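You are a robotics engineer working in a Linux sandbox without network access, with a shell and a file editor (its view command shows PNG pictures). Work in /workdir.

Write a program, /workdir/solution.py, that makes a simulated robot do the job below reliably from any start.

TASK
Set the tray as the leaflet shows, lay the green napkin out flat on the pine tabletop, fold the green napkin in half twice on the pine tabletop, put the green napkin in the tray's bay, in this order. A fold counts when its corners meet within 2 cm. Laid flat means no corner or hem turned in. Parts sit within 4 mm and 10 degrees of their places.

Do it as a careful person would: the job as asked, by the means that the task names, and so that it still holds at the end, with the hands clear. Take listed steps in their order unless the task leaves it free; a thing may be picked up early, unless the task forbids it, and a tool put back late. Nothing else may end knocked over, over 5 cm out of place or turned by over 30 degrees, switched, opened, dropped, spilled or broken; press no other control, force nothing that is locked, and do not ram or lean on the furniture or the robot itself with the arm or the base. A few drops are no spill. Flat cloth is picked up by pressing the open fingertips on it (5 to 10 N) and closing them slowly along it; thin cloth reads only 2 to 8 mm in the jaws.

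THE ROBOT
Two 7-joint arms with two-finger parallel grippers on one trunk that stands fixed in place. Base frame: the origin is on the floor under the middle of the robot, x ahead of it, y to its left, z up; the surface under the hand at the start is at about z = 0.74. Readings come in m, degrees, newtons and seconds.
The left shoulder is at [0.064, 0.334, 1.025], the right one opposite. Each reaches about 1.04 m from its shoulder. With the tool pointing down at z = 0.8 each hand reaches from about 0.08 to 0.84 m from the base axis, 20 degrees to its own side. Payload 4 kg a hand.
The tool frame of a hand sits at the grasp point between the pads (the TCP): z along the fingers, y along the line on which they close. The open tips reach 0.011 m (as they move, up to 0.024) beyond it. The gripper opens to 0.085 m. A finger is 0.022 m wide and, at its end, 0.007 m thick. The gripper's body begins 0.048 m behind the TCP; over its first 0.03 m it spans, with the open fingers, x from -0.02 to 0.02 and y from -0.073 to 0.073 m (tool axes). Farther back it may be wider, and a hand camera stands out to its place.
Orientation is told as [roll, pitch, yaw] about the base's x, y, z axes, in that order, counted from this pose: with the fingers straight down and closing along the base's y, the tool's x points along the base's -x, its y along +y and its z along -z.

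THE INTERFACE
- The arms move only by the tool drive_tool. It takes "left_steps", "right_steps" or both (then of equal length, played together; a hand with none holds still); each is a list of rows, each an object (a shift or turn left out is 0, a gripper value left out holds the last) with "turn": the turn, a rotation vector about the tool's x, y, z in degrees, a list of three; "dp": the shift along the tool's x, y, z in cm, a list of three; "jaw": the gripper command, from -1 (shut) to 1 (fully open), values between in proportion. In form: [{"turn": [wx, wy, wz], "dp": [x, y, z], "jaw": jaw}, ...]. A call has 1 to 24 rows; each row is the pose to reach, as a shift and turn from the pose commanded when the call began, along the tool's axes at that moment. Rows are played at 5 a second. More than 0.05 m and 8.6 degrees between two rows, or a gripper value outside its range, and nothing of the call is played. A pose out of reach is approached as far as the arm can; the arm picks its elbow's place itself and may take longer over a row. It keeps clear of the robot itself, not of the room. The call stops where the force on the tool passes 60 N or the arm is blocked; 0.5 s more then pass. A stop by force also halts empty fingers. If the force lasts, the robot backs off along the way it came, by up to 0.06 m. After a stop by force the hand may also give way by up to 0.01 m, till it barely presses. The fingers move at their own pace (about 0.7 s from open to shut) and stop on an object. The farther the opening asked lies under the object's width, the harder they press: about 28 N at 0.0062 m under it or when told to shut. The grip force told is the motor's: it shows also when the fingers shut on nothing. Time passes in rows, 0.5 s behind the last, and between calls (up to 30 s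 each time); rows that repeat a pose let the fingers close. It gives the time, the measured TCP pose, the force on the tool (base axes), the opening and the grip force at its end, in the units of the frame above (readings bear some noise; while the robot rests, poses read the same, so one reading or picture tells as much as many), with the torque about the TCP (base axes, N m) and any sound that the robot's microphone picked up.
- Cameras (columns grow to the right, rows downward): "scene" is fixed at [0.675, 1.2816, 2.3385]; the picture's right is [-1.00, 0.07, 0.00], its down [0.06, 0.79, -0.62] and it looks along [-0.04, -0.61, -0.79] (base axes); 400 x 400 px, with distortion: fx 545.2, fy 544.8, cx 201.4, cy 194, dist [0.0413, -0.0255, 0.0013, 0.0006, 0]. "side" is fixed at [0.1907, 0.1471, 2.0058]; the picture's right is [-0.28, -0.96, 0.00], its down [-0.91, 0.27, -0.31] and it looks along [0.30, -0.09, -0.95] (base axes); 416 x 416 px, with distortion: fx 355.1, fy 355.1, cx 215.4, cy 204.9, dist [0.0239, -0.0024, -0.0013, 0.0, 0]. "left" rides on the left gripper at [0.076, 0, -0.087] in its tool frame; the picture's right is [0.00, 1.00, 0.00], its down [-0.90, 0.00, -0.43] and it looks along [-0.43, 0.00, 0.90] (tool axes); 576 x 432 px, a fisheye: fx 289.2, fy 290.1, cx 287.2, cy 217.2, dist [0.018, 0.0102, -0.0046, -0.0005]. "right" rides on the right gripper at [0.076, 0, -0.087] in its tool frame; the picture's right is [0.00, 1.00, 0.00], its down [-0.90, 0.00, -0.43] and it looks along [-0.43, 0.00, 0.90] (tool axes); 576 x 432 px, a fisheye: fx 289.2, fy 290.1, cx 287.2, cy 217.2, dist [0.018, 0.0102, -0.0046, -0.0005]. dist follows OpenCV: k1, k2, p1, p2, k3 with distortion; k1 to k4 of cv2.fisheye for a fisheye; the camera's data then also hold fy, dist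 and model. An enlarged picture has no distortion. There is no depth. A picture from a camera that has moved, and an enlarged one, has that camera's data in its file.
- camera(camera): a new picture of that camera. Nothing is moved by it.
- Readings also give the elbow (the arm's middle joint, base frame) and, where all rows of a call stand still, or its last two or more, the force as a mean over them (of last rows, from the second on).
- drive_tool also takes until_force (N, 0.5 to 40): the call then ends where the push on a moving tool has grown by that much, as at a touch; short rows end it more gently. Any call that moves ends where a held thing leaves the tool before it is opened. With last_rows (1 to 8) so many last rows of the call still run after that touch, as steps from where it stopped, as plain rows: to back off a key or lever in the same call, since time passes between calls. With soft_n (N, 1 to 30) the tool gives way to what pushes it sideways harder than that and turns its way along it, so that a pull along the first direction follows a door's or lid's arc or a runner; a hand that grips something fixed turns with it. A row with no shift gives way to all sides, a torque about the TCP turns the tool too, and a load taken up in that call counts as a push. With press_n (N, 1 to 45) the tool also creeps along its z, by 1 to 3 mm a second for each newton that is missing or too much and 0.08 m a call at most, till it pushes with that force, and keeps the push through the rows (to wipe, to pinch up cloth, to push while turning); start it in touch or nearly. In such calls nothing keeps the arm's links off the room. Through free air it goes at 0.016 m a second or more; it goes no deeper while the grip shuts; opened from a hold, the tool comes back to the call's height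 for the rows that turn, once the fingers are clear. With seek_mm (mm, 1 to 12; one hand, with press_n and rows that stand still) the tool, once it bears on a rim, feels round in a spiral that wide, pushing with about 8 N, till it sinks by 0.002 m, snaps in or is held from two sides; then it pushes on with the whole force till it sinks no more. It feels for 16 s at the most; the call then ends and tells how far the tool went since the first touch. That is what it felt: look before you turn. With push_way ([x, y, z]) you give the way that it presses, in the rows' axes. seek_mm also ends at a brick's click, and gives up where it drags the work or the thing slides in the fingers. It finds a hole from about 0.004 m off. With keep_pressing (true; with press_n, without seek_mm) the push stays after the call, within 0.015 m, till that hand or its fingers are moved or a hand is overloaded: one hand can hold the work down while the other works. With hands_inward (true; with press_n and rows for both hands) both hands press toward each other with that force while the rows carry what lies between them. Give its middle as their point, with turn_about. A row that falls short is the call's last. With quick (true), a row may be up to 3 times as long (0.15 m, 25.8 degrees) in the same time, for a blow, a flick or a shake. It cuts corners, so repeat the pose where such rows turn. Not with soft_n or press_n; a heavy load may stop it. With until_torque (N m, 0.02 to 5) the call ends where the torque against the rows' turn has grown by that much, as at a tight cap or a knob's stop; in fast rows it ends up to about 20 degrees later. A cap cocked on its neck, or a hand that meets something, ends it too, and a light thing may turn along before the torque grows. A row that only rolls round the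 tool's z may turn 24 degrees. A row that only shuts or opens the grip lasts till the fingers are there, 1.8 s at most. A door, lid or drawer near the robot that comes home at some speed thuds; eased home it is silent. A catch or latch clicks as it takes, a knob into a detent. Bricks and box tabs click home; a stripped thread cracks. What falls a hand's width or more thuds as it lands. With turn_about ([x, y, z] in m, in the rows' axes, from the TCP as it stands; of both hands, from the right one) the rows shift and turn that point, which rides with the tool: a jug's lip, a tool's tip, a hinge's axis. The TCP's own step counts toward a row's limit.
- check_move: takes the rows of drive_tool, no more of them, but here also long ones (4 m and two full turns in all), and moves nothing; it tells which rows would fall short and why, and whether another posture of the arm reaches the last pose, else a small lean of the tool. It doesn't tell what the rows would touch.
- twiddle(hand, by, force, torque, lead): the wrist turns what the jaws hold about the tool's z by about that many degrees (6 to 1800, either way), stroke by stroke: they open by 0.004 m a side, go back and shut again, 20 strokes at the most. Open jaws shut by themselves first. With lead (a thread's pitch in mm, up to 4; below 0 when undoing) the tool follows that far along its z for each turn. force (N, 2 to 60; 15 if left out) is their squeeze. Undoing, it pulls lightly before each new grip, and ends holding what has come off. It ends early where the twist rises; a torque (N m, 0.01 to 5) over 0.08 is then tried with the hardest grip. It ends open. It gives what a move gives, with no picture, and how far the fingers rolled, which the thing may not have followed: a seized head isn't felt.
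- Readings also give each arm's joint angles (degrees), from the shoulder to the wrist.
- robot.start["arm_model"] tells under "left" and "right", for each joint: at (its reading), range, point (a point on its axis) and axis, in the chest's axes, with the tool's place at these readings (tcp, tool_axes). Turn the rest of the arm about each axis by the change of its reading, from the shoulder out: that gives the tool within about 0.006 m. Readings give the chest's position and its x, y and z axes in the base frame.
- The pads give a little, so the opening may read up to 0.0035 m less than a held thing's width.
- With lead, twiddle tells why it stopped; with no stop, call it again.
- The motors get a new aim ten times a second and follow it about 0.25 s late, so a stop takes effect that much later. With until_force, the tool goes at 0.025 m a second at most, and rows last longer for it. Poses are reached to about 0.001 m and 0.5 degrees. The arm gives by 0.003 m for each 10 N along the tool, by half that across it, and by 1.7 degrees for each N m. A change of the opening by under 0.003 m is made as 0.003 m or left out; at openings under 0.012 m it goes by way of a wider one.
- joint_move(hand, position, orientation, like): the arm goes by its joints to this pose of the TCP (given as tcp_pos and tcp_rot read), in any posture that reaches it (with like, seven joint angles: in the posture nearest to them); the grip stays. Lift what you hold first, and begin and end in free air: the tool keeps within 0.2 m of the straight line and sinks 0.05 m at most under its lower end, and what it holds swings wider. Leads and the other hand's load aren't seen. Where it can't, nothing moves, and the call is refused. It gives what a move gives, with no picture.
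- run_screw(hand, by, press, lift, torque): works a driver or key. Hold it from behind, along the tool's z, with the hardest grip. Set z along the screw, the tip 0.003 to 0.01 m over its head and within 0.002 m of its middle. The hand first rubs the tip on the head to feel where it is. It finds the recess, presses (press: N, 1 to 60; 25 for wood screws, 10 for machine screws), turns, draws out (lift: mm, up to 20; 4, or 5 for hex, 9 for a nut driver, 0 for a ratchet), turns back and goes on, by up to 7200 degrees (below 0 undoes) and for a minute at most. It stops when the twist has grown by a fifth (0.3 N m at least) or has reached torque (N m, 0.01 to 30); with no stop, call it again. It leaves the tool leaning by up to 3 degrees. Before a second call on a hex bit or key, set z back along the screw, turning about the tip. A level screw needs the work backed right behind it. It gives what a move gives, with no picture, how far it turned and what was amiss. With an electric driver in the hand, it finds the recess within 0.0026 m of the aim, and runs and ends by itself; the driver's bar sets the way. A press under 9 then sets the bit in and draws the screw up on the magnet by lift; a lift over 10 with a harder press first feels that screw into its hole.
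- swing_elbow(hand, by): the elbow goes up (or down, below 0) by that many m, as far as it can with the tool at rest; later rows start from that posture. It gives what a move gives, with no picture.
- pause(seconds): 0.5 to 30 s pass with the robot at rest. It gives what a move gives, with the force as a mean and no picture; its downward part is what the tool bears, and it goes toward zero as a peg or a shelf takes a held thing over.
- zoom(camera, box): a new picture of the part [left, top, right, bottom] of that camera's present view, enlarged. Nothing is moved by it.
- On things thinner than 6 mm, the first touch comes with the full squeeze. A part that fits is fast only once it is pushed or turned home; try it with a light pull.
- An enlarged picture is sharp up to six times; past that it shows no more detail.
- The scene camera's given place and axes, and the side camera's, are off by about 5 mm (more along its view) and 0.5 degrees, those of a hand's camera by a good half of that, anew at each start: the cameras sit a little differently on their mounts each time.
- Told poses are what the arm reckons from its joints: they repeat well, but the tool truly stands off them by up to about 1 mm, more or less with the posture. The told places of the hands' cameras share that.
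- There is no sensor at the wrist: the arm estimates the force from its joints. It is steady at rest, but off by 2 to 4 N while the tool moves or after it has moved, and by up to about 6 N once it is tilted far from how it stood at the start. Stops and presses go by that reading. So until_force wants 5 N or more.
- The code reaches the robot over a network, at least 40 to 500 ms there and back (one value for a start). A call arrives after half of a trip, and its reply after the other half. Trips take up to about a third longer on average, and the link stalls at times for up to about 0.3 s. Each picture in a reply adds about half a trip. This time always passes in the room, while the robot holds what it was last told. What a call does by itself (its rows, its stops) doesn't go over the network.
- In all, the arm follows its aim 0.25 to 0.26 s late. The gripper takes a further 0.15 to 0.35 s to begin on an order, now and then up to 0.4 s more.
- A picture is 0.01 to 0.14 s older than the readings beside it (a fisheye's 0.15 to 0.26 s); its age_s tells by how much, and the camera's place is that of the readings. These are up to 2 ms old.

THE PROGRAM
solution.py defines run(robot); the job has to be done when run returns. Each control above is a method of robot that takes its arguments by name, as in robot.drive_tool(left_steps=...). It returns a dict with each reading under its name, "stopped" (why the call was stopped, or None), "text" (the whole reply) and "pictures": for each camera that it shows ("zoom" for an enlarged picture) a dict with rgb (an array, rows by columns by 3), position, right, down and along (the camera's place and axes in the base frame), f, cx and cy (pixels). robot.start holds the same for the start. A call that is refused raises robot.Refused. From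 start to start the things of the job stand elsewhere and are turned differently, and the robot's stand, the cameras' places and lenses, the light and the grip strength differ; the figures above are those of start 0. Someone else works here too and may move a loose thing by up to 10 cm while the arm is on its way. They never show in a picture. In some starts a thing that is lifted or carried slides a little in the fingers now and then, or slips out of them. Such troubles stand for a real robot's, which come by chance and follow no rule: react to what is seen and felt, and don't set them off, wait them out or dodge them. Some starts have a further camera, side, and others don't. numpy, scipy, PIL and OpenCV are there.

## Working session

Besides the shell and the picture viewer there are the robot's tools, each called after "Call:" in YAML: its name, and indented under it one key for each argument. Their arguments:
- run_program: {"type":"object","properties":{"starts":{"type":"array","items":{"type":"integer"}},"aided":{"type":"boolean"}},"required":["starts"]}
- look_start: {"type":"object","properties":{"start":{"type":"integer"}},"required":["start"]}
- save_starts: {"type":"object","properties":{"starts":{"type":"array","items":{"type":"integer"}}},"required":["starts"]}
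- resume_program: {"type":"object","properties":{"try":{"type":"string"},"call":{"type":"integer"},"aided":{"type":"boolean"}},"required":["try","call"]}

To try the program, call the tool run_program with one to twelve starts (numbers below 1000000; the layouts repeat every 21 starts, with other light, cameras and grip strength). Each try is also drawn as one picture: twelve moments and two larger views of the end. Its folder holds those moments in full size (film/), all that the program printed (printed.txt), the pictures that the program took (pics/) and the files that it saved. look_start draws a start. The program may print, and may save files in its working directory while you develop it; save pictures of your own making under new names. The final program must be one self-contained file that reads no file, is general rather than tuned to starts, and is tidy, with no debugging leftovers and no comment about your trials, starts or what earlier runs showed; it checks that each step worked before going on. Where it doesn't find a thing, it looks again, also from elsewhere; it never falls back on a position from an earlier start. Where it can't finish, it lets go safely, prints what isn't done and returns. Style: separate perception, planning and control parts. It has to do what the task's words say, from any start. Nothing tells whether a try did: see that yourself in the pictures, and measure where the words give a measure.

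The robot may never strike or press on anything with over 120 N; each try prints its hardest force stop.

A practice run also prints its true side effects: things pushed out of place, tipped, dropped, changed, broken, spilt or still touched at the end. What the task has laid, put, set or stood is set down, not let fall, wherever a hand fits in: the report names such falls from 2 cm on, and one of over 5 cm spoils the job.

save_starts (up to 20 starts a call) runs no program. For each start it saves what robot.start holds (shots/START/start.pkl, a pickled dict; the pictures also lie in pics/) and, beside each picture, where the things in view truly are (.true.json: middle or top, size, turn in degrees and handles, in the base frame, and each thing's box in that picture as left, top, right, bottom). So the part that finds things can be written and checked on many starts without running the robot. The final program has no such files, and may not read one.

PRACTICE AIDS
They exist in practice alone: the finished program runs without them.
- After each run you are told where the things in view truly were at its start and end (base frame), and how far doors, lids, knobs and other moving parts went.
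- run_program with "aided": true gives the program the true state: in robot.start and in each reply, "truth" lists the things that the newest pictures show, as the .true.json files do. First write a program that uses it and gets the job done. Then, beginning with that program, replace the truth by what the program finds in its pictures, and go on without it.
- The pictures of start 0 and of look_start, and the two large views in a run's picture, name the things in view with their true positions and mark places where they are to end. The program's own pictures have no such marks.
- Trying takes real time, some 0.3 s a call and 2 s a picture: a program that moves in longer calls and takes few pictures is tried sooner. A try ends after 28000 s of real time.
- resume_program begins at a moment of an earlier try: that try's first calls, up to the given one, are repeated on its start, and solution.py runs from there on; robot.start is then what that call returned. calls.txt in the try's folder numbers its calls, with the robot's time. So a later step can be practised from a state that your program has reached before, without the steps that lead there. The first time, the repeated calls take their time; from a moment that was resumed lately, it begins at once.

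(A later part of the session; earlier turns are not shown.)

```bash
cd /workdir; cat src/r3_tray.py src/r9_run.py dev/dbg.py
```

```text
class TrayJob:
    """Sets the parts into the tray with the right hand, in the leaflet's order."""

    def __init__(self, bench):
        self.bench, self.arms = bench, bench.arms
        self.place = self.grasp = self.held = self.goal_yaw = None

    def run(self):
        for self.place in LEAFLET_STEPS:
            if not any(self.fill() for _ in range(6)):
                raise Trouble(f'the {self.place.kind.name} could not be set')
            self.bench.filled.append(self.place)

    def fill(self):
        """One attempt to fetch a part and seat it; tells whether it sits."""
        part, tray = self.sight(self.place.kind), self.bench.tray
        self.grasp = plan_grasp(part, self.place.part(tray), self.bench.solids(but=part))
        if self.grasp is None:
            raise Trouble(f'the hand has no room to take the {part.kind.name}')
        self.goal_yaw = part.yaw + self.grasp.turn - tray.yaw
        part = self.approach(part)
        if part is None:
            return False
        if not (self.pick(part) and self.carry() and self.seat()):
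            self.withdraw(self.grasp.open_gap)
            return False
        self.withdraw(self.grasp.loose_gap)
        return self.verify()

    def sight(self, kind):
        """The nearest loose part of a kind, as a close look from above shows it."""
        bench = self.bench
        for _ in range(4):
            if not any(part.kind is kind for part in bench.loose):
                bench.search(kind)
            guess = min((part for part in bench.loose if part.kind is kind), key=lambda part: part.foot[0])
            centre = guess.foot - (0.006 * UP if kind is CARD else 0)
            found = [part for part in bench.inspect(centre, 0.075, 0.20) if part.kind is kind]
            part = next((part for part in found if norm(part.foot - guess.foot) < 0.025), None)
            if part and kind.grooves:
                picture = self.arms.zoom('right', square(part.foot, 0.04, 0.04))
                fitted = fit_standing(picture, part, 0.003)
                return self.renew(part, replace(fitted, axes=yaw_axes(pumpkin_turn(picture, fitted)[0])))
            if part:
                return part
            bench.loose = [part for part in bench.loose if part is not guess]
            bench.inspect(centre, 0.135, 0.37)
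        raise Trouble(f'the {kind.name} did not show in a close look')

    def renew(self, old, new):
        self.bench.loose[self.bench.loose.index(old)] = new
        return new

    def approach(self, part):
        """Brings the open hand over a part; returns the part as seen from there, or None if it is no longer there."""
        over = shifted(self.grasp.pose(part), (part.kind.height - part.kind.grip + 0.035) * UP)
        self.bench.travel('right', shifted(over, 0.04 * UP), FULL_GAP)
        self.bench.mind_elbow('right')
        self.arms.move({'right': over}, hold=1)
        seen = fit_standing(self.arms.zoom('right', square(part.foot, 0.04, 0.07)), part, 0.005)
        if seen.support < 0.55 or norm(seen.foot - part.foot) > 0.005 or abs(wrap(seen.yaw - part.yaw)) > 5:
            self.arms.shift(['right'], 0.04 * UP)
            return None
        return self.renew(part, seen)

    def pick(self, part):
        """Takes a part and lifts it; tells whether the fingers shut on it."""
        arms, q = self.arms, self.grasp.pose(part)
        arms.wait(['right'], 2, self.grasp.open_gap)
        arms.move({'right': [shifted(q, 0.8 * (arms.pose('right') - q)[2] * UP), q]}, step=0.005, hold=1, until_force=10)
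        if not arms.stopped():
            arms.shut(['right'])
        if not self.holds():
            return False
        self.bench.loose.remove(part)
        self.held = in_hand(part, arms.pose('right'))
        self.held.foot[1] = 0
        arms.shift(['right'], 0.02 * UP, step=0.01)
        if self.holds():
            arms.shift(['right'], (SEAT_Z + CARRY_RISE - self.carried().foot[2]) * UP, step=0.03)
        return True

    def holds(self):
        arms, gap = self.arms, self.arms.gap('right')
        return arms.grips('right') and gap > 0.0003 and abs(gap - self.grasp.width) < 0.004 and 'held thing' not in arms.stopped()

    def carried(self):
        return in_room(self.held, self.arms.pose('right'))

    def over_seat(self, height, nudge=(0, 0)):
        """The pose that has the held part's foot at a height over its seat."""
        goal = self.place.part(self.bench.tray, self.goal_yaw)
        return pose_for(self.held, replace(goal, foot=np.r_[goal.foot[:2] + nudge, height]), self.grasp.heading + self.grasp.turn)

    def carry(self):
        """Brings the held part over its seat and takes aim; tells whether it is still held."""
        for _ in range(2):
            if self.holds():
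                self.bench.travel('right', self.over_seat(SEAT_Z + CARRY_RISE), load=self.held.points(shape_of(self.held.kind)))
            if self.holds():
                self.arms.move({'right': self.over_seat(self.place.rim + 0.024)}, step=0.03, hold=1)
            if not self.holds() or self.aim(0.002):
                return self.holds()
            self.arms.shift(['right'], 0.08 * UP)
            self.bench.locate_tray()
        raise Trouble('the tray does not show under the hand')

    def aim(self, leeway):
        """Measures the tray and the held part in one picture, so that the camera's errors cancel; tells whether the tray showed."""
        part = self.carried()
        picture = self.arms.zoom('right', square(part.foot, 0.06, part.kind.height))
        seen = fit_held(picture, part)
        if seen.support > 0.55 and norm(seen.foot - part.foot) < leeway:
            self.held = in_hand(seen, self.arms.pose('right'))
        return self.bench.check_tray(picture)

    def seat(self):
        """Lowers the held part until it stands in its seat; tells whether it is still held.

        A part that bears too early is on the rim or has slid down in the fingers. Setting it on the rim on purpose
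        tells its true height, and a picture taken there tells how far it is from its seat.
        """
        place = self.place
        if self.touch(0, (0, 0)):
            return self.holds()
        for _ in range(2):
            self.touch(place.rim - place.floor + 0.004, (-0.005, 0))
            self.held = in_hand(replace(self.carried(), foot=np.r_[self.carried().foot[:2], place.rim]), self.arms.pose('right'))
            self.aim(0.004)
            for nudge in ((0, 0), (7, 0), (-7, 0), (0, 10), (0, -10), (14, 0), (-14, 0)):
                if self.touch(0.004, np.array(nudge) * 1e-4):
                    return self.holds()
        raise Trouble(f'the {place.kind.name} does not go into its seat')

    def touch(self, rise, nudge):
        """Raises the held part, moves it over its seat and lowers it until it bears; tells whether it got past the rim."""
        arms = self.arms
        height = self.carried().foot[2] + rise
        arms.move({'right': [shifted(arms.pose('right'), rise * UP), self.over_seat(height, nudge)]}, step=0.012, hold=1)
        if self.holds():
            arms.move({'right': self.over_seat(self.place.floor - 0.008, nudge)}, step=0.005, until_force=6)
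        return not self.holds() or self.carried().foot[2] < self.place.rim - 0.003

    def withdraw(self, gap):
        """Opens the fingers and raises them over the parts."""
        self.arms.wait(['right'], 3, gap)
        q = self.arms.pose('right')
        self.arms.move({'right': [shifted(q, 0.02 * UP), shifted(q, max(0.03, TABLE_Z + 0.14 - q[2]) * UP)]}, gap, step=0.025)

    def verify(self):
        """Looks at the seat from above; a part that is there but does not sit right counts as loose again."""
        place = self.place
        points = square(place.part(self.bench.tray).foot, 0.05, place.kind.height)
        self.bench.view('right', points, 0.18)
        picture = self.arms.zoom('right', points)
        self.bench.check_tray(picture)
        part, sits = fit_seated(picture, place, self.bench.tray)
        if not sits and part.support > 0.5:
            self.bench.loose.append(part)
        return sits


def let_go(arms):
    """Lowers what a hand still holds until it bears, opens the fingers and raises the hands."""
    for hand in HANDS:
        try:
            if arms.grips(hand):
                arms.shift([hand], min(0, TABLE_Z + 0.02 - arms.pose(hand)[2]) * UP, step=0.005, until_force=6)
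                arms.wait([hand], 4, arms.gap(hand) + 0.015)
            arms.shift([hand], max(0, TABLE_Z + 0.16 - arms.pose(hand)[2]) * UP, step=0.02)
        except Trouble as trouble:
            print(f'The {hand} hand could not be taken clear: {trouble}.')


def run(robot):
    arms = Arms(robot)
    bench = Bench(arms)
    steps = [('finding the things', bench.get_bearings), ('setting the tray', TrayJob(bench).run)]
    for index, (_, step) in enumerate(steps):
        try:
            step()
        except Trouble as trouble:
            let_go(arms)
            print(f'Stopped because {trouble}. Not done: {", ".join(name for name, _ in steps[index:])}.')
            return

# ---------------- development harness ----------------
import pickle, os, re, traceback, time
np.set_printoptions(precision=4, suppress=True, linewidth=200, legacy='1.25')
LOG = open('log.txt', 'a')
def log(*a): LOG.write(' '.join(str(x) for x in a)+'\n'); LOG.flush()
def mm(a, k=0): return np.round(np.array(a)*1000, k).tolist() if k else np.round(np.array(a)*1000).astype(int).tolist()
def startno():
    m = re.search(r'start(\d+)', os.getcwd()); return int(m.group(1)) if m else -1
class Spy:
    def __init__(s, robot): s.r = robot; s.tag = ''; s.truth = robot.start.get('truth', []); s.start = robot.start; s.Refused = robot.Refused; s.last = robot.start; s.f = open('rec.pk', 'wb'); s.n = 0; s.k = -1; s.arms = None
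    def __getattr__(s, name):
        def call(**kw):
            s.n += 1
            try: r = getattr(s.r, name)(**kw)
            except s.Refused as e: log('  REFUSED', s.n, s.tag, name, str(e)[:150]); raise
            if name in ('camera', 'zoom'):
                s.truth = r.get('truth', []); pic = dict(next(iter(r['pictures'].values()))); pic['rgb'] = cv2.imencode('.png', pic['rgb'])[1]; s.k += 1
                pickle.dump(dict(tag=s.tag, cam=kw['camera'], pic=pic, truth=s.truth, n=s.n, st={k: v for k, v in s.last.items() if k not in ('pictures', 'truth')},
                                 mount={h: (c.mount.copy(), c.table_tint) for h, c in s.arms.camera.items()}), s.f); s.f.flush()
            else:
                s.last = r
                if r.get('stopped') and not kw.get('until_force') and not kw.get('press_n'): log('  stop', s.n, s.tag, r['stopped'][:70], *([np.round(r[h+'_joint angles']) for h in HANDS]+[r[h+'_elbow'] for h in HANDS]+[r[h+'_tcp_pos'] for h in HANDS] if 'held' not in r['stopped'] else []))
                s.ymin = min(getattr(s, 'ymin', 0), r['right_elbow'][1])
                if name == 'swing_elbow': note('E%d' % (1000*norm(r[kw['hand']+'_elbow']-elbow_of(kw['hand'], s.arms.pose(kw['hand'])))))
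            return r
        return call
    def things(s, name): return [o for o in s.truth if o['name'] == name]
def short(k): return k.name.split()[-2][:4]+k.name.split()[-1][:3]
def hook(cls, name, after=None, before=None, tag=None):
    f = getattr(cls, name)
    def g(self, *a, **k):
        old = SPY.tag
        if tag: SPY.tag = tag(self, *a) if callable(tag) else tag
        b = before(self, *a) if before else None
        r = f(self, *a, **k)
        if after:
            try: after(self, r, b, *a)
            except Exception: log('hook', name, traceback.format_exc()[-200:])
        SPY.tag = old
        return r
    setattr(cls, name, g)
def tdiff(part):
    os_ = SPY.things(part.kind.name)
    if not os_: return None
    o = min(os_, key=lambda o: norm(np.array(o['centre'][:2])-part.foot[:2]))
    return mm(part.foot-np.r_[o['centre'][:2], o['foot_top_z'][0]])+([round(wrap(part.yaw-o['yaw']-90))] if part.kind is CARD or part.kind.grooves else [])+(['tilt', o['tilt']] if o['tilt'] > 2 else [])
LINE = []
def note(*a): LINE.append(' '.join(str(x) for x in a))
def flush(): log(*LINE); LINE.clear()
tj = lambda t: (lambda s, *a: t+' '+short(s.place.kind))
hook(Bench, 'get_bearings', lambda s, r, b: log('start', startno(), 'tray', mm([s.tray.x, s.tray.y]), round(s.tray.yaw, 1), 'leaf', mm(s.tray.local([s.leaflet.x, s.leaflet.y])), 'edges', mm([s.near_edge-s.tray.x, s.right_edge-s.tray.y]), *[mm(c.mount) for c in s.arms.camera.values()]), tag='cal')
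hook(Bench, 'search', lambda s, r, b, k: note('search', ','.join(short(p.kind)[:5]+'%d' % (p.support*10) for p in s.loose)), tag='search')
hook(Bench, 'check_tray', lambda s, r, b, p: note('T', mm(s.tray.point((.13, 0), 0)-b.point((.13, 0), 0), 1)[:2], round(s.tray.yaw, 1)) if r else note('NOTRAY'), lambda s, p: s.tray)
hook(TrayJob, 'fill', lambda s, r, b: (note('OK' if r else 'FAIL', 't%d' % SPY.last['time'], 'n%d' % SPY.n), flush()), lambda s: note(short(s.place.kind), 'k%d' % (SPY.k+1)))
hook(TrayJob, 'sight', lambda s, r, b, k: note('look', round(r.support, 2), tdiff(r)), tag=tj('look'))
hook(TrayJob, 'approach', lambda s, r, b, p: note('g%d/%d/%d' % (s.grasp.heading, s.grasp.pitch, s.grasp.turn), *(('pre', round(r.support, 2), mm(r.foot-p.foot)[:2]) if r else ('MOVED', tdiff(p)))), tag=tj('pre'))
hook(TrayJob, 'pick', lambda s, r, b, p: note('gap', s.arms.gap('right'), '' if r else 'MISS '+s.arms.stopped()[:60]), tag=tj('pick'))
hook(TrayJob, 'aim', lambda s, r, b, l: note('aim', mm(s.carried().foot-b.foot, 1)[:2], round(s.carried().yaw-b.yaw, 1), round(s.held.support, 2), tdiff(s.carried())), lambda s, l: s.carried(), tag=tj('aim'))
hook(TrayJob, 'touch', lambda s, r, b, *a: note('z%.1f' % (1000*(s.carried().foot[2]-s.place.floor))))
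hook(TrayJob, 'verify', lambda s, r, b: note('set', tdiff(s.place.part(s.bench.tray))), tag=tj('set'))
_fs = fit_seated
def fit_seated(picture, place, tray):
    p, ok = _fs(picture, place, tray); note('seen', round(p.support, 2), mm(p.foot-place.part(tray).foot)[:2], round(wrap(p.yaw-tray.yaw))); return p, ok
_ai = Arms.__init__
def _init(self, robot): _ai(self, robot); SPY.arms = self
Arms.__init__ = _init
_run = run
def print(*a): flush(); log('PRINT', *a)
def run(robot):
    global SPY
    SPY = Spy(robot)
    try: _run(SPY)
    except Exception: flush(); log(traceback.format_exc()[-600:])
    log('end t', SPY.last['time'], 'cpu', round(time.process_time()), 'elbow y', SPY.ymin)
```

Call:
run_program:
  starts: [210,211,212,213,214,215,216,217,218,219,220,221]
  aided: true

```text
start 210: the program ran to its end; ended at 7 s after 1 calls; force stops 0; side effects: none; picture: runs/030_start210/film.png
truly, at the start (base frame, m): copper cup middle [0.554, -0.364, 0.76], turned -65.0 degrees; copper cup middle [0.787, -0.336, 0.76], turned 67.0 degrees; salt shaker middle [0.378, -0.365, 0.769], turned -26.0 degrees; pepper shaker middle [0.375, -0.511, 0.769], turned -60.0 degrees; mini white pumpkin middle [0.466, -0.447, 0.76], turned -93.0 degrees; mini orange pumpkin middle [0.437, -0.367, 0.761], turned -81.0 degrees; thanks card middle [0.695, -0.387, 0.776], turned -85.0 degrees; votive candle middle [0.483, -0.529, 0.774], turned 29.0 degrees; votive candle middle [0.536, -0.445, 0.774], turned 42.0 degrees; green napkin middle [0.523, 0.171, 0.74], its own corners [[0.335, 0.346, 0.741], [0.351, -0.007, 0.741], [0.702, 0.003, 0.741], [0.686, 0.355, 0.741]], 100% lying open; pine tabletop top [0.64, 0.0, 0.74], turned -90.0 degrees;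 tray's bay top [0.484, -0.17, 0.748], turned -90.0 degrees; guest tray middle [0.545, -0.17, 0.753], turned -90.0 degrees; card block middle [0.695, -0.387, 0.748], turned -85.0 degrees
truly, at the end (base frame, m): copper cup middle [0.554, -0.364, 0.76], turned -65.0 degrees; copper cup middle [0.787, -0.336, 0.76], turned 67.0 degrees; salt shaker middle [0.378, -0.365, 0.769], turned -26.0 degrees; pepper shaker middle [0.375, -0.511, 0.769], turned -60.0 degrees; mini white pumpkin middle [0.466, -0.447, 0.76], turned -93.0 degrees; mini orange pumpkin middle [0.437, -0.367, 0.761], turned -81.0 degrees; thanks card middle [0.695, -0.387, 0.776], turned -85.0 degrees; votive candle middle [0.483, -0.529, 0.774], turned 29.0 degrees; votive candle middle [0.536, -0.445, 0.774], turned 42.0 degrees; green napkin middle [0.523, 0.171, 0.74], its own corners [[0.335, 0.346, 0.741], [0.351, -0.007, 0.741], [0.702, 0.003, 0.741], [0.686, 0.355, 0.741]], 100% lying open; pine tabletop top [0.64, 0.0, 0.74], turned -90.0 degrees; tray's bay top [0.484, -0.17, 0.748], turned -90.0 degrees; card block middle [0.695, -0.387, 0.748], turned -85.0 degrees; guest tray middle [0.545, -0.17, 0.753], turned -90.0 degrees

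start 211: the program ran to its end; ended at 8 s after 1 calls; force stops 0; side effects: none; picture: runs/030_start211/film.png
truly, at the start (base frame, m): copper cup middle [0.538, -0.326, 0.76], turned -163.0 degrees; copper cup middle [0.67, -0.309, 0.76], turned -92.0 degrees; salt shaker middle [0.78, -0.417, 0.769], turned 62.0 degrees; pepper shaker middle [0.64, -0.226, 0.769], turned -43.0 degrees; mini white pumpkin middle [0.563, -0.245, 0.76], turned 74.0 degrees; mini orange pumpkin middle [0.453, -0.255, 0.761], turned -104.0 degrees; thanks card middle [0.784, -0.289, 0.776], turned -87.0 degrees; votive candle middle [0.454, -0.333, 0.774], turned 83.0 degrees; votive candle middle [0.469, -0.428, 0.774], turned 79.0 degrees; green napkin middle [0.61, 0.215, 0.741], its own corners [[0.467, 0.428, 0.741], [0.403, 0.08, 0.741], [0.747, 0.048, 0.781], [0.81, 0.354, 0.744]], 100% lying open; pine tabletop top [0.69, 0.1, 0.74], turned -90.0 degrees; tray's bay top [0.534, -0.07, 0.748], turned -90.0 degrees; card block middle [0.784, -0.289, 0.748], turned -87.0 degrees; guest tray middle [0.595, -0.07, 0.753], turned -90.0 degrees
truly, at the end (base frame, m): copper cup middle [0.538, -0.326, 0.76], turned -163.0 degrees; copper cup middle [0.67, -0.309, 0.76], turned -92.0 degrees; salt shaker middle [0.78, -0.417, 0.769], turned 62.0 degrees; pepper shaker middle [0.64, -0.226, 0.769], turned -43.0 degrees; mini white pumpkin middle [0.563, -0.245, 0.76], turned 74.0 degrees; mini orange pumpkin middle [0.453, -0.255, 0.761], turned -104.0 degrees; thanks card middle [0.784, -0.289, 0.776], turned -87.0 degrees; votive candle middle [0.454, -0.333, 0.774], turned 83.0 degrees; votive candle middle [0.469, -0.428, 0.774], turned 79.0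 degrees; green napkin middle [0.61, 0.215, 0.741], its own corners [[0.467, 0.428, 0.741], [0.403, 0.08, 0.741], [0.747, 0.048, 0.781], [0.81, 0.354, 0.744]], 100% lying open; pine tabletop top [0.69, 0.1, 0.74], turned -90.0 degrees; tray's bay top [0.534, -0.07, 0.748], turned -90.0 degrees; card block middle [0.784, -0.289, 0.748], turned -87.0 degrees; guest tray middle [0.595, -0.07, 0.753], turned -90.0 degrees

start 212: the program ran to its end; ended at 8 s after 1 calls; force stops 0; side effects: none; picture: runs/030_start212/film.png
truly, at the start (base frame, m): copper cup middle [0.647, -0.184, 0.76], turned 45.0 degrees; copper cup middle [0.679, -0.368, 0.76], turned 62.0 degrees; salt shaker middle [0.57, -0.277, 0.769], turned -19.0 degrees; pepper shaker middle [0.683, -0.275, 0.769], turned 87.0 degrees; mini white pumpkin middle [0.494, -0.308, 0.76], turned -145.0 degrees; mini orange pumpkin middle [0.513, -0.183, 0.761], turned -105.0 degrees; thanks card middle [0.868, -0.248, 0.776], turned -101.0 degrees; votive candle middle [0.728, -0.221, 0.774], turned -90.0 degrees; votive candle middle [0.491, -0.39, 0.774], turned -114.0 degrees; green napkin middle [0.645, 0.318, 0.74], its own corners [[0.477, 0.512, 0.741], [0.455, 0.16, 0.741], [0.805, 0.132, 0.741], [0.827, 0.484, 0.741]], 100% lying open; pine tabletop top [0.74, 0.15, 0.74], turned -90.0 degrees; tray's bay top [0.584, -0.02, 0.748], turned -90.0 degrees; guest tray middle [0.645, -0.02, 0.753], turned -90.0 degrees
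truly, at the end (base frame, m): copper cup middle [0.647, -0.184, 0.76], turned 45.0 degrees; copper cup middle [0.679, -0.368, 0.76], turned 62.0 degrees; salt shaker middle [0.57, -0.277, 0.769], turned -19.0 degrees; pepper shaker middle [0.683, -0.275, 0.769], turned 87.0 degrees; mini white pumpkin middle [0.494, -0.308, 0.76], turned -145.0 degrees; mini orange pumpkin middle [0.513, -0.183, 0.761], turned -105.0 degrees; thanks card middle [0.868, -0.248, 0.776], turned -101.0 degrees; votive candle middle [0.728, -0.221, 0.774], turned -90.0 degrees; votive candle middle [0.491, -0.39, 0.774], turned -114.0 degrees; green napkin middle [0.645, 0.318, 0.74], its own corners [[0.477, 0.512, 0.741], [0.455, 0.16, 0.741], [0.805, 0.132, 0.741], [0.827, 0.484, 0.741]], 100% lying open; pine tabletop top [0.74, 0.15, 0.74], turned -90.0 degrees; tray's bay top [0.584, -0.02, 0.748], turned -90.0 degrees; guest tray middle [0.645, -0.02, 0.753], turned -90.0 degrees

start 213: the program ran to its end; ended at 8 s after 1 calls; force stops 0; side effects: none; picture: runs/030_start213/film.png
truly, at the start (base frame, m): copper cup middle [0.64, -0.374, 0.76], turned 73.0 degrees; copper cup middle [0.725, -0.388, 0.76], turned -166.0 degrees; salt shaker middle [0.552, -0.313, 0.769], turned 109.0 degrees; pepper shaker middle [0.511, -0.373, 0.769], turned -161.0 degrees; mini white pumpkin middle [0.642, -0.237, 0.76], turned 88.0 degrees; mini orange pumpkin middle [0.547, -0.222, 0.761], turned -93.0 degrees; thanks card middle [0.737, -0.262, 0.776], turned -110.0 degrees; votive candle middle [0.476, -0.278, 0.774], turned -119.0 degrees; votive candle middle [0.967, -0.247, 0.774], turned -9.0 degrees; green napkin middle [0.589, 0.268, 0.74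], its own corners [[0.392, 0.416, 0.713], [0.443, 0.069, 0.741], [0.789, 0.125, 0.741], [0.726, 0.473, 0.741]], 100% lying open; pine tabletop top [0.74, 0.1, 0.74], turned -90.0 degrees; tray's bay top [0.584, -0.07, 0.748], turned -90.0 degrees; card block middle [0.737, -0.262, 0.748], turned -110.0 degrees; guest tray middle [0.645, -0.07, 0.753], turned -90.0 degrees
truly, at the end (base frame, m): copper cup middle [0.64, -0.374, 0.76], turned 73.0 degrees; copper cup middle [0.725, -0.388, 0.76], turned -166.0 degrees; salt shaker middle [0.552, -0.313, 0.769], turned 109.0 degrees; pepper shaker middle [0.511, -0.373, 0.769], turned -161.0 degrees; mini white pumpkin middle [0.642, -0.237, 0.76], turned 88.0 degrees; mini orange pumpkin middle [0.547, -0.222, 0.761], turned -93.0 degrees; thanks card middle [0.737, -0.262, 0.776], turned -110.0 degrees; votive candle middle [0.476, -0.278, 0.774], turned -119.0 degrees; votive candle middle [0.967, -0.247, 0.774], turned -9.0 degrees; green napkin middle [0.589, 0.268, 0.74], its own corners [[0.392, 0.416, 0.713], [0.443, 0.069, 0.741], [0.789, 0.125, 0.741], [0.726, 0.473, 0.741]], 100% lying open; pine tabletop top [0.74, 0.1, 0.74], turned -90.0 degrees; tray's bay top [0.584, -0.07, 0.748], turned -90.0 degrees; card block middle [0.737, -0.262, 0.748], turned -110.0 degrees; guest tray middle [0.645, -0.07, 0.753], turned -90.0 degrees

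start 214: the program ran to its end; ended at 7 s after 1 calls; force stops 0; side effects: none; picture: runs/030_start214/film.png
truly, at the start (base frame, m): copper cup middle [0.613, -0.301, 0.76], turned -59.0 degrees; copper cup middle [0.857, -0.32, 0.76], turned -33.0 degrees; salt shaker middle [0.444, -0.464, 0.769], turned 171.0 degrees; pepper shaker middle [0.366, -0.33, 0.769], turned 50.0 degrees; mini white pumpkin middle [0.547, -0.476, 0.76], turned -44.0 degrees; mini orange pumpkin middle [0.486, -0.309, 0.761], turned -113.0 degrees; thanks card middle [0.756, -0.336, 0.776], turned -69.0 degrees; votive candle middle [0.707, -0.45, 0.774], turned -124.0 degrees; votive candle middle [0.622, -0.435, 0.774], turned -94.0 degrees; green napkin middle [0.51, 0.252, 0.74], its own corners [[0.333, 0.439, 0.741], [0.328, 0.085, 0.741], [0.678, 0.073, 0.741], [0.684, 0.426, 0.741]], 100% lying open; pine tabletop top [0.64, 0.05, 0.74], turned -90.0 degrees; tray's bay top [0.484, -0.12, 0.748], turned -90.0 degrees; card block middle [0.756, -0.336, 0.748], turned -69.0 degrees; guest tray middle [0.545, -0.12, 0.753], turned -90.0 degrees
truly, at the end (base frame, m): copper cup middle [0.613, -0.301, 0.76], turned -59.0 degrees; copper cup middle [0.857, -0.32, 0.76], turned -33.0 degrees; salt shaker middle [0.444, -0.464, 0.769], turned 171.0 degrees; pepper shaker middle [0.366, -0.33, 0.769], turned 50.0 degrees; mini white pumpkin middle [0.547, -0.476, 0.76], turned -44.0 degrees; mini orange pumpkin middle [0.486, -0.309, 0.761], turned -113.0 degrees; thanks card middle [0.756, -0.336, 0.776], turned -69.0 degrees; votive candle middle [0.707, -0.45, 0.774], turned -124.0 degrees; votive candle middle [0.622, -0.435, 0.774], turned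 -94.0 degrees; green napkin middle [0.51, 0.252, 0.74], its own corners [[0.333, 0.439, 0.741], [0.328, 0.085, 0.741], [0.678, 0.073, 0.741], [0.684, 0.426, 0.741]], 100% lying open; pine tabletop top [0.64, 0.05, 0.74], turned -90.0 degrees; tray's bay top [0.484, -0.12, 0.748], turned -90.0 degrees; card block middle [0.756, -0.336, 0.748], turned -69.0 degrees; guest tray middle [0.545, -0.12, 0.753], turned -90.0 degrees

start 215: the program ran to its end; ended at 8 s after 1 calls; force stops 0; side effects: none; picture: runs/030_start215/film.png
truly, at the start (base frame, m): copper cup middle [0.712, -0.355, 0.76], turned -81.0 degrees; copper cup middle [0.793, -0.422, 0.76], turned 95.0 degrees; salt shaker middle [0.677, -0.426, 0.769], turned -126.0 degrees; pepper shaker middle [0.543, -0.457, 0.769], turned -40.0 degrees; mini white pumpkin middle [0.515, -0.229, 0.76], turned 24.0 degrees; mini orange pumpkin middle [0.641, -0.226, 0.761], turned -86.0 degrees; thanks card middle [0.873, -0.305, 0.776], turned -56.0 degrees; votive candle middle [0.582, -0.39, 0.774], turned -141.0 degrees; votive candle middle [0.726, -0.225, 0.774], turned -30.0 degrees; green napkin middle [0.58, 0.285, 0.739], its own corners [[0.398, 0.392, 0.675], [0.472, 0.062, 0.741], [0.802, 0.182, 0.741], [0.676, 0.512, 0.741]], 100% lying open; pine tabletop top [0.74, 0.1, 0.74], turned -90.0 degrees; tray's bay top [0.584, -0.07, 0.748], turned -90.0 degrees; guest tray middle [0.645, -0.07, 0.753], turned -90.0 degrees
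truly, at the end (base frame, m): copper cup middle [0.712, -0.355, 0.76], turned -81.0 degrees; copper cup middle [0.793, -0.422, 0.76], turned 95.0 degrees; salt shaker middle [0.677, -0.426, 0.769], turned -126.0 degrees; pepper shaker middle [0.543, -0.457, 0.769], turned -40.0 degrees; mini white pumpkin middle [0.515, -0.229, 0.76], turned 24.0 degrees; mini orange pumpkin middle [0.641, -0.226, 0.761], turned -86.0 degrees; thanks card middle [0.873, -0.305, 0.776], turned -56.0 degrees; votive candle middle [0.582, -0.39, 0.774], turned -141.0 degrees; votive candle middle [0.726, -0.225, 0.774], turned -30.0 degrees; green napkin middle [0.58, 0.285, 0.739], its own corners [[0.398, 0.392, 0.675], [0.472, 0.062, 0.741], [0.802, 0.182, 0.741], [0.676, 0.512, 0.741]], 100% lying open; pine tabletop top [0.74, 0.1, 0.74], turned -90.0 degrees; tray's bay top [0.584, -0.07, 0.748], turned -90.0 degrees; guest tray middle [0.645, -0.07, 0.753], turned -90.0 degrees

start 216: the program ran to its end; ended at 8 s after 1 calls; force stops 0; side effects: none; picture: runs/030_start216/film.png
truly, at the start (base frame, m): copper cup middle [0.66, -0.411, 0.76], turned -131.0 degrees; copper cup middle [0.553, -0.497, 0.76], turned 47.0 degrees; salt shaker middle [0.793, -0.544, 0.769], turned 108.0 degrees; pepper shaker middle [0.464, -0.417, 0.769], turned -148.0 degrees; mini white pumpkin middle [0.59, -0.368, 0.76], turned -173.0 degrees; mini orange pumpkin middle [0.424, -0.343, 0.761], turned -82.0 degrees; thanks card middle [0.772, -0.424, 0.776], turned -93.0 degrees; votive candle middle [0.665, -0.321, 0.774], turned 179.0 degrees; votive candle middle [0.652, -0.487, 0.774], turned 19.0 degrees; green napkin middle [0.556, 0.203, 0.74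], its own corners [[0.462, 0.442, 0.741], [0.347, 0.117, 0.703], [0.645, -0.026, 0.741], [0.782, 0.299, 0.741]], 100% lying open; pine tabletop top [0.69, 0.0, 0.74], turned -90.0 degrees; tray's bay top [0.534, -0.17, 0.748], turned -90.0 degrees; guest tray middle [0.595, -0.17, 0.753], turned -90.0 degrees; card block middle [0.772, -0.424, 0.748], turned -93.0 degrees
truly, at the end (base frame, m): copper cup middle [0.66, -0.411, 0.76], turned -131.0 degrees; copper cup middle [0.553, -0.497, 0.76], turned 47.0 degrees; salt shaker middle [0.793, -0.544, 0.769], turned 108.0 degrees; pepper shaker middle [0.464, -0.417, 0.769], turned -148.0 degrees; mini white pumpkin middle [0.59, -0.368, 0.76], turned -173.0 degrees; mini orange pumpkin middle [0.424, -0.343, 0.761], turned -82.0 degrees; thanks card middle [0.772, -0.424, 0.776], turned -93.0 degrees; votive candle middle [0.665, -0.321, 0.774], turned 179.0 degrees; votive candle middle [0.652, -0.487, 0.774], turned 19.0 degrees; green napkin middle [0.556, 0.203, 0.74], its own corners [[0.462, 0.442, 0.741], [0.347, 0.117, 0.703], [0.645, -0.026, 0.741], [0.782, 0.299, 0.741]], 100% lying open; pine tabletop top [0.69, 0.0, 0.74], turned -90.0 degrees; tray's bay top [0.534, -0.17, 0.748], turned -90.0 degrees; guest tray middle [0.595, -0.17, 0.753], turned -90.0 degrees; card block middle [0.772, -0.424, 0.748], turned -93.0 degrees

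start 217: the program ran to its end; ended at 8 s after 1 calls; force stops 0; side effects: none; picture: runs/030_start217/film.png
truly, at the start (base frame, m): copper cup middle [0.383, -0.336, 0.76], turned -115.0 degrees; copper cup middle [0.587, -0.254, 0.76], turned 168.0 degrees; salt shaker middle [0.515, -0.292, 0.769], turned 90.0 degrees; pepper shaker middle [0.453, -0.352, 0.769], turned -86.0 degrees; mini white pumpkin middle [0.367, -0.241, 0.76], turned 33.0 degrees; mini orange pumpkin middle [0.459, -0.267, 0.761], turned -92.0 degrees; thanks card middle [0.703, -0.28, 0.776], turned -91.0 degrees; votive candle middle [0.804, -0.21, 0.774], turned 124.0 degrees; votive candle middle [0.613, -0.352, 0.774], turned 24.0 degrees; green napkin middle [0.524, 0.246, 0.74], its own corners [[0.307, 0.384, 0.741], [0.387, 0.04, 0.748], [0.73, 0.112, 0.741], [0.651, 0.456, 0.741]], 100% lying open; pine tabletop top [0.64, 0.1, 0.74], turned -90.0 degrees; tray's bay top [0.484, -0.07, 0.748], turned -90.0 degrees; guest tray middle [0.545, -0.07, 0.753], turned -90.0 degrees; tray leaflet middle [0.849, 0.05, 0.873], turned -90.0 degrees; card block middle [0.703, -0.28, 0.748], turned -91.0 degrees
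truly, at the end (base frame, m): copper cup middle [0.383, -0.336, 0.76], turned -115.0 degrees; copper cup middle [0.587, -0.254, 0.76], turned 168.0 degrees; salt shaker middle [0.515, -0.292, 0.769], turned 90.0 degrees; pepper shaker middle [0.453, -0.352, 0.769], turned -86.0 degrees; mini white pumpkin middle [0.367, -0.241, 0.76], turned 33.0 degrees; mini orange pumpkin middle [0.459, -0.267, 0.761], turned -92.0 degrees; thanks card middle [0.703, -0.28, 0.776], turned -91.0 degrees; votive candle middle [0.804, -0.21, 0.774], turned 124.0 degrees; votive candle middle [0.613, -0.352, 0.774], turned 24.0 degrees; green napkin middle [0.524, 0.246, 0.74], its own corners [[0.307, 0.384, 0.741], [0.387, 0.04, 0.748], [0.73, 0.112, 0.741], [0.651, 0.456, 0.741]], 100% lying open; pine tabletop top [0.64, 0.1, 0.74], turned -90.0 degrees; tray's bay top [0.484, -0.07, 0.748], turned -90.0 degrees; guest tray middle [0.545, -0.07, 0.753], turned -90.0 degrees; card block middle [0.703, -0.28, 0.748], turned -91.0 degrees

start 218: the program ran to its end; ended at 8 s after 1 calls; force stops 0; side effects: none; picture: runs/030_start218/film.png
truly, at the start (base frame, m): copper cup middle [0.456, -0.463, 0.76], turned 3.0 degrees; copper cup middle [0.443, -0.585, 0.76], turned 118.0 degrees; salt shaker middle [0.392, -0.513, 0.769], turned -170.0 degrees; pepper shaker middle [0.395, -0.378, 0.769], turned 76.0 degrees; mini white pumpkin middle [0.674, -0.585, 0.76], turned -112.0 degrees; mini orange pumpkin middle [0.477, -0.396, 0.761], turned -92.0 degrees; thanks card middle [0.758, -0.47, 0.776], turned -112.0 degrees; votive candle middle [0.84, -0.532, 0.774], turned 131.0 degrees; votive candle middle [0.58, -0.418, 0.774], turned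 -136.0 degrees; green napkin middle [0.551, 0.112, 0.74], its own corners [[0.465, 0.354, 0.741], [0.347, 0.034, 0.695], [0.631, -0.104, 0.763], [0.778, 0.198, 0.741]], 100% lying open; pine tabletop top [0.69, -0.05, 0.74], turned -90.0 degrees; tray's bay top [0.534, -0.22, 0.748], turned -90.0 degrees; guest tray middle [0.595, -0.22, 0.753], turned -90.0 degrees; card block middle [0.758, -0.47, 0.748], turned -112.0 degrees
truly, at the end (base frame, m): copper cup middle [0.456, -0.463, 0.76], turned 3.0 degrees; copper cup middle [0.443, -0.585, 0.76], turned 118.0 degrees; salt shaker middle [0.392, -0.513, 0.769], turned -170.0 degrees; pepper shaker middle [0.395, -0.378, 0.769], turned 76.0 degrees; mini white pumpkin middle [0.674, -0.585, 0.76], turned -112.0 degrees; mini orange pumpkin middle [0.477, -0.396, 0.761], turned -92.0 degrees; thanks card middle [0.758, -0.47, 0.776], turned -112.0 degrees; votive candle middle [0.84, -0.532, 0.774], turned 131.0 degrees; votive candle middle [0.58, -0.418, 0.774], turned -136.0 degrees; green napkin middle [0.551, 0.112, 0.74], its own corners [[0.465, 0.354, 0.741], [0.347, 0.034, 0.695], [0.631, -0.104, 0.763], [0.778, 0.198, 0.741]], 100% lying open; pine tabletop top [0.69, -0.05, 0.74], turned -90.0 degrees; tray's bay top [0.534, -0.22, 0.748], turned -90.0 degrees; guest tray middle [0.595, -0.22, 0.753], turned -90.0 degrees; card block middle [0.758, -0.47, 0.748], turned -112.0 degrees

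start 219: the program ran to its end; ended at 8 s after 1 calls; force stops 0; side effects: none; picture: runs/030_start219/film.png
truly, at the start (base frame, m): copper cup middle [0.536, -0.496, 0.76], turned -11.0 degrees; copper cup middle [0.706, -0.47, 0.76], turned -20.0 degrees; salt shaker middle [0.561, -0.399, 0.769], turned -147.0 degrees; pepper shaker middle [0.397, -0.317, 0.769], turned 172.0 degrees; mini white pumpkin middle [0.475, -0.363, 0.76], turned 77.0 degrees; mini orange pumpkin middle [0.459, -0.294, 0.761], turned -85.0 degrees; thanks card middle [0.72, -0.319, 0.776], turned -116.0 degrees; votive candle middle [0.447, -0.439, 0.774], turned -134.0 degrees; votive candle middle [0.53, -0.296, 0.774], turned 135.0 degrees; green napkin middle [0.527, 0.244, 0.74], its own corners [[0.425, 0.48, 0.741], [0.301, 0.151, 0.734], [0.623, 0.018, 0.741], [0.75, 0.348, 0.741]], 100% lying open; pine tabletop top [0.64, 0.05, 0.74], turned -90.0 degrees; tray's bay top [0.484, -0.12, 0.748], turned -90.0 degrees; card block middle [0.72, -0.319, 0.748], turned -116.0 degrees; guest tray middle [0.545, -0.12, 0.753], turned -90.0 degrees; tray leaflet middle [0.841, 0.002, 0.873], turned -90.0 degrees
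truly, at the end (base frame, m): copper cup middle [0.536, -0.496, 0.76], turned -11.0 degrees; copper cup middle [0.706, -0.47, 0.76], turned -20.0 degrees; salt shaker middle [0.561, -0.399, 0.769], turned -147.0 degrees; pepper shaker middle [0.397, -0.317, 0.769], turned 172.0 degrees; mini white pumpkin middle [0.475, -0.363, 0.76], turned 77.0 degrees; mini orange pumpkin middle [0.459, -0.294, 0.761], turned -85.0 degrees; thanks card middle [0.72, -0.319, 0.776], turned -116.0 degrees; votive candle middle [0.447, -0.439, 0.774], turned -134.0 degrees; votive candle middle [0.53, -0.296, 0.774], turned 135.0 degrees; green napkin middle [0.527, 0.244, 0.74], its own corners [[0.425, 0.48, 0.741], [0.301, 0.151, 0.734], [0.623, 0.018, 0.741], [0.75, 0.348, 0.741]], 100% lying open; pine tabletop top [0.64, 0.05, 0.74], turned -90.0 degrees; tray's bay top [0.484, -0.12, 0.748], turned -90.0 degrees; card block middle [0.72, -0.319, 0.748], turned -116.0 degrees; guest tray middle [0.545, -0.12, 0.753], turned -90.0 degrees

start 220: the program ran to its end; ended at 8 s after 1 calls; force stops 0; side effects: none; picture: runs/030_start220/film.png
truly, at the start (base frame, m): copper cup middle [0.397, -0.332, 0.76], turned 167.0 degrees; copper cup middle [0.792, -0.293, 0.76], turned 160.0 degrees; salt shaker middle [0.331, -0.376, 0.769], turned 50.0 degrees; pepper shaker middle [0.354, -0.221, 0.769], turned -115.0 degrees; mini white pumpkin middle [0.669, -0.36, 0.76], turned -26.0 degrees; mini orange pumpkin middle [0.487, -0.212, 0.761], turned -82.0 degrees; thanks card middle [0.692, -0.256, 0.776], turned -82.0 degrees; votive candle middle [0.567, -0.215, 0.774], turned -94.0 degrees; votive candle middle [0.424, -0.267, 0.774],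 turned -180.0 degrees; green napkin middle [0.455, 0.392, 0.74], its own corners [[0.33, 0.617, 0.741], [0.246, 0.276, 0.719], [0.573, 0.177, 0.741], [0.667, 0.518, 0.741]], 100% lying open; pine tabletop top [0.59, 0.15, 0.74], turned -90.0 degrees; tray's bay top [0.434, -0.02, 0.748], turned -90.0 degrees; card block middle [0.692, -0.256, 0.748], turned -82.0 degrees; guest tray middle [0.495, -0.02, 0.753], turned -90.0 degrees; tray leaflet middle [0.793, 0.101, 0.873], turned -91.0 degrees
truly, at the end (base frame, m): copper cup middle [0.397, -0.332, 0.76], turned 167.0 degrees; copper cup middle [0.792, -0.293, 0.76], turned 160.0 degrees; salt shaker middle [0.331, -0.376, 0.769], turned 50.0 degrees; pepper shaker middle [0.354, -0.221, 0.769], turned -115.0 degrees; mini white pumpkin middle [0.669, -0.36, 0.76], turned -26.0 degrees; mini orange pumpkin middle [0.487, -0.212, 0.761], turned -82.0 degrees; thanks card middle [0.692, -0.256, 0.776], turned -82.0 degrees; votive candle middle [0.567, -0.215, 0.774], turned -94.0 degrees; votive candle middle [0.424, -0.267, 0.774], turned -180.0 degrees; green napkin middle [0.455, 0.392, 0.74], its own corners [[0.33, 0.617, 0.741], [0.246, 0.276, 0.719], [0.573, 0.177, 0.741], [0.667, 0.518, 0.741]], 100% lying open; pine tabletop top [0.59, 0.15, 0.74], turned -90.0 degrees; tray's bay top [0.434, -0.02, 0.748], turned -90.0 degrees; card block middle [0.692, -0.256, 0.748], turned -82.0 degrees; guest tray middle [0.495, -0.02, 0.753], turned -90.0 degrees

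start 221: the program ran to its end; ended at 8 s after 1 calls; force stops 0; side effects: none; picture: runs/030_start221/film.png
truly, at the start (base frame, m): copper cup middle [0.535, -0.532, 0.76], turned -39.0 degrees; copper cup middle [0.641, -0.358, 0.76], turned -1.0 degrees; salt shaker middle [0.421, -0.343, 0.769], turned -52.0 degrees; pepper shaker middle [0.4, -0.451, 0.769], turned -128.0 degrees; mini white pumpkin middle [0.751, -0.452, 0.76], turned 46.0 degrees; mini orange pumpkin middle [0.506, -0.343, 0.761], turned -93.0 degrees; thanks card middle [0.841, -0.331, 0.776], turned -127.0 degrees; votive candle middle [0.58, -0.35, 0.774], turned -103.0 degrees; votive candle middle [0.644, -0.45, 0.774], turned 24.0 degrees; green napkin middle [0.579, 0.159, 0.74], its own corners [[0.397, 0.34, 0.741], [0.402, -0.013, 0.741], [0.752, -0.015, 0.741], [0.748, 0.338, 0.741]], 100% lying open; pine tabletop top [0.69, 0.0, 0.74], turned -90.0 degrees; tray's bay top [0.534, -0.17, 0.748], turned -90.0 degrees; guest tray middle [0.595, -0.17, 0.753], turned -90.0 degrees
truly, at the end (base frame, m): copper cup middle [0.535, -0.532, 0.76], turned -39.0 degrees; copper cup middle [0.641, -0.358, 0.76], turned -1.0 degrees; salt shaker middle [0.421, -0.343, 0.769], turned -52.0 degrees; pepper shaker middle [0.4, -0.451, 0.769], turned -128.0 degrees; mini white pumpkin middle [0.751, -0.452, 0.76], turned 46.0 degrees; mini orange pumpkin middle [0.506, -0.343, 0.761], turned -93.0 degrees; thanks card middle [0.841, -0.331, 0.776], turned -127.0 degrees; votive candle middle [0.58, -0.35, 0.774], turned -103.0 degrees; votive candle middle [0.644, -0.45, 0.774], turned 24.0 degrees; green napkin middle [0.579, 0.159, 0.74], its own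 corners [[0.397, 0.34, 0.741], [0.402, -0.013, 0.741], [0.752, -0.015, 0.741], [0.748, 0.338, 0.741]], 100% lying open; pine tabletop top [0.69, 0.0, 0.74], turned -90.0 degrees; tray's bay top [0.534, -0.17, 0.748], turned -90.0 degrees; guest tray middle [0.595, -0.17, 0.753], turned -90.0 degrees
```

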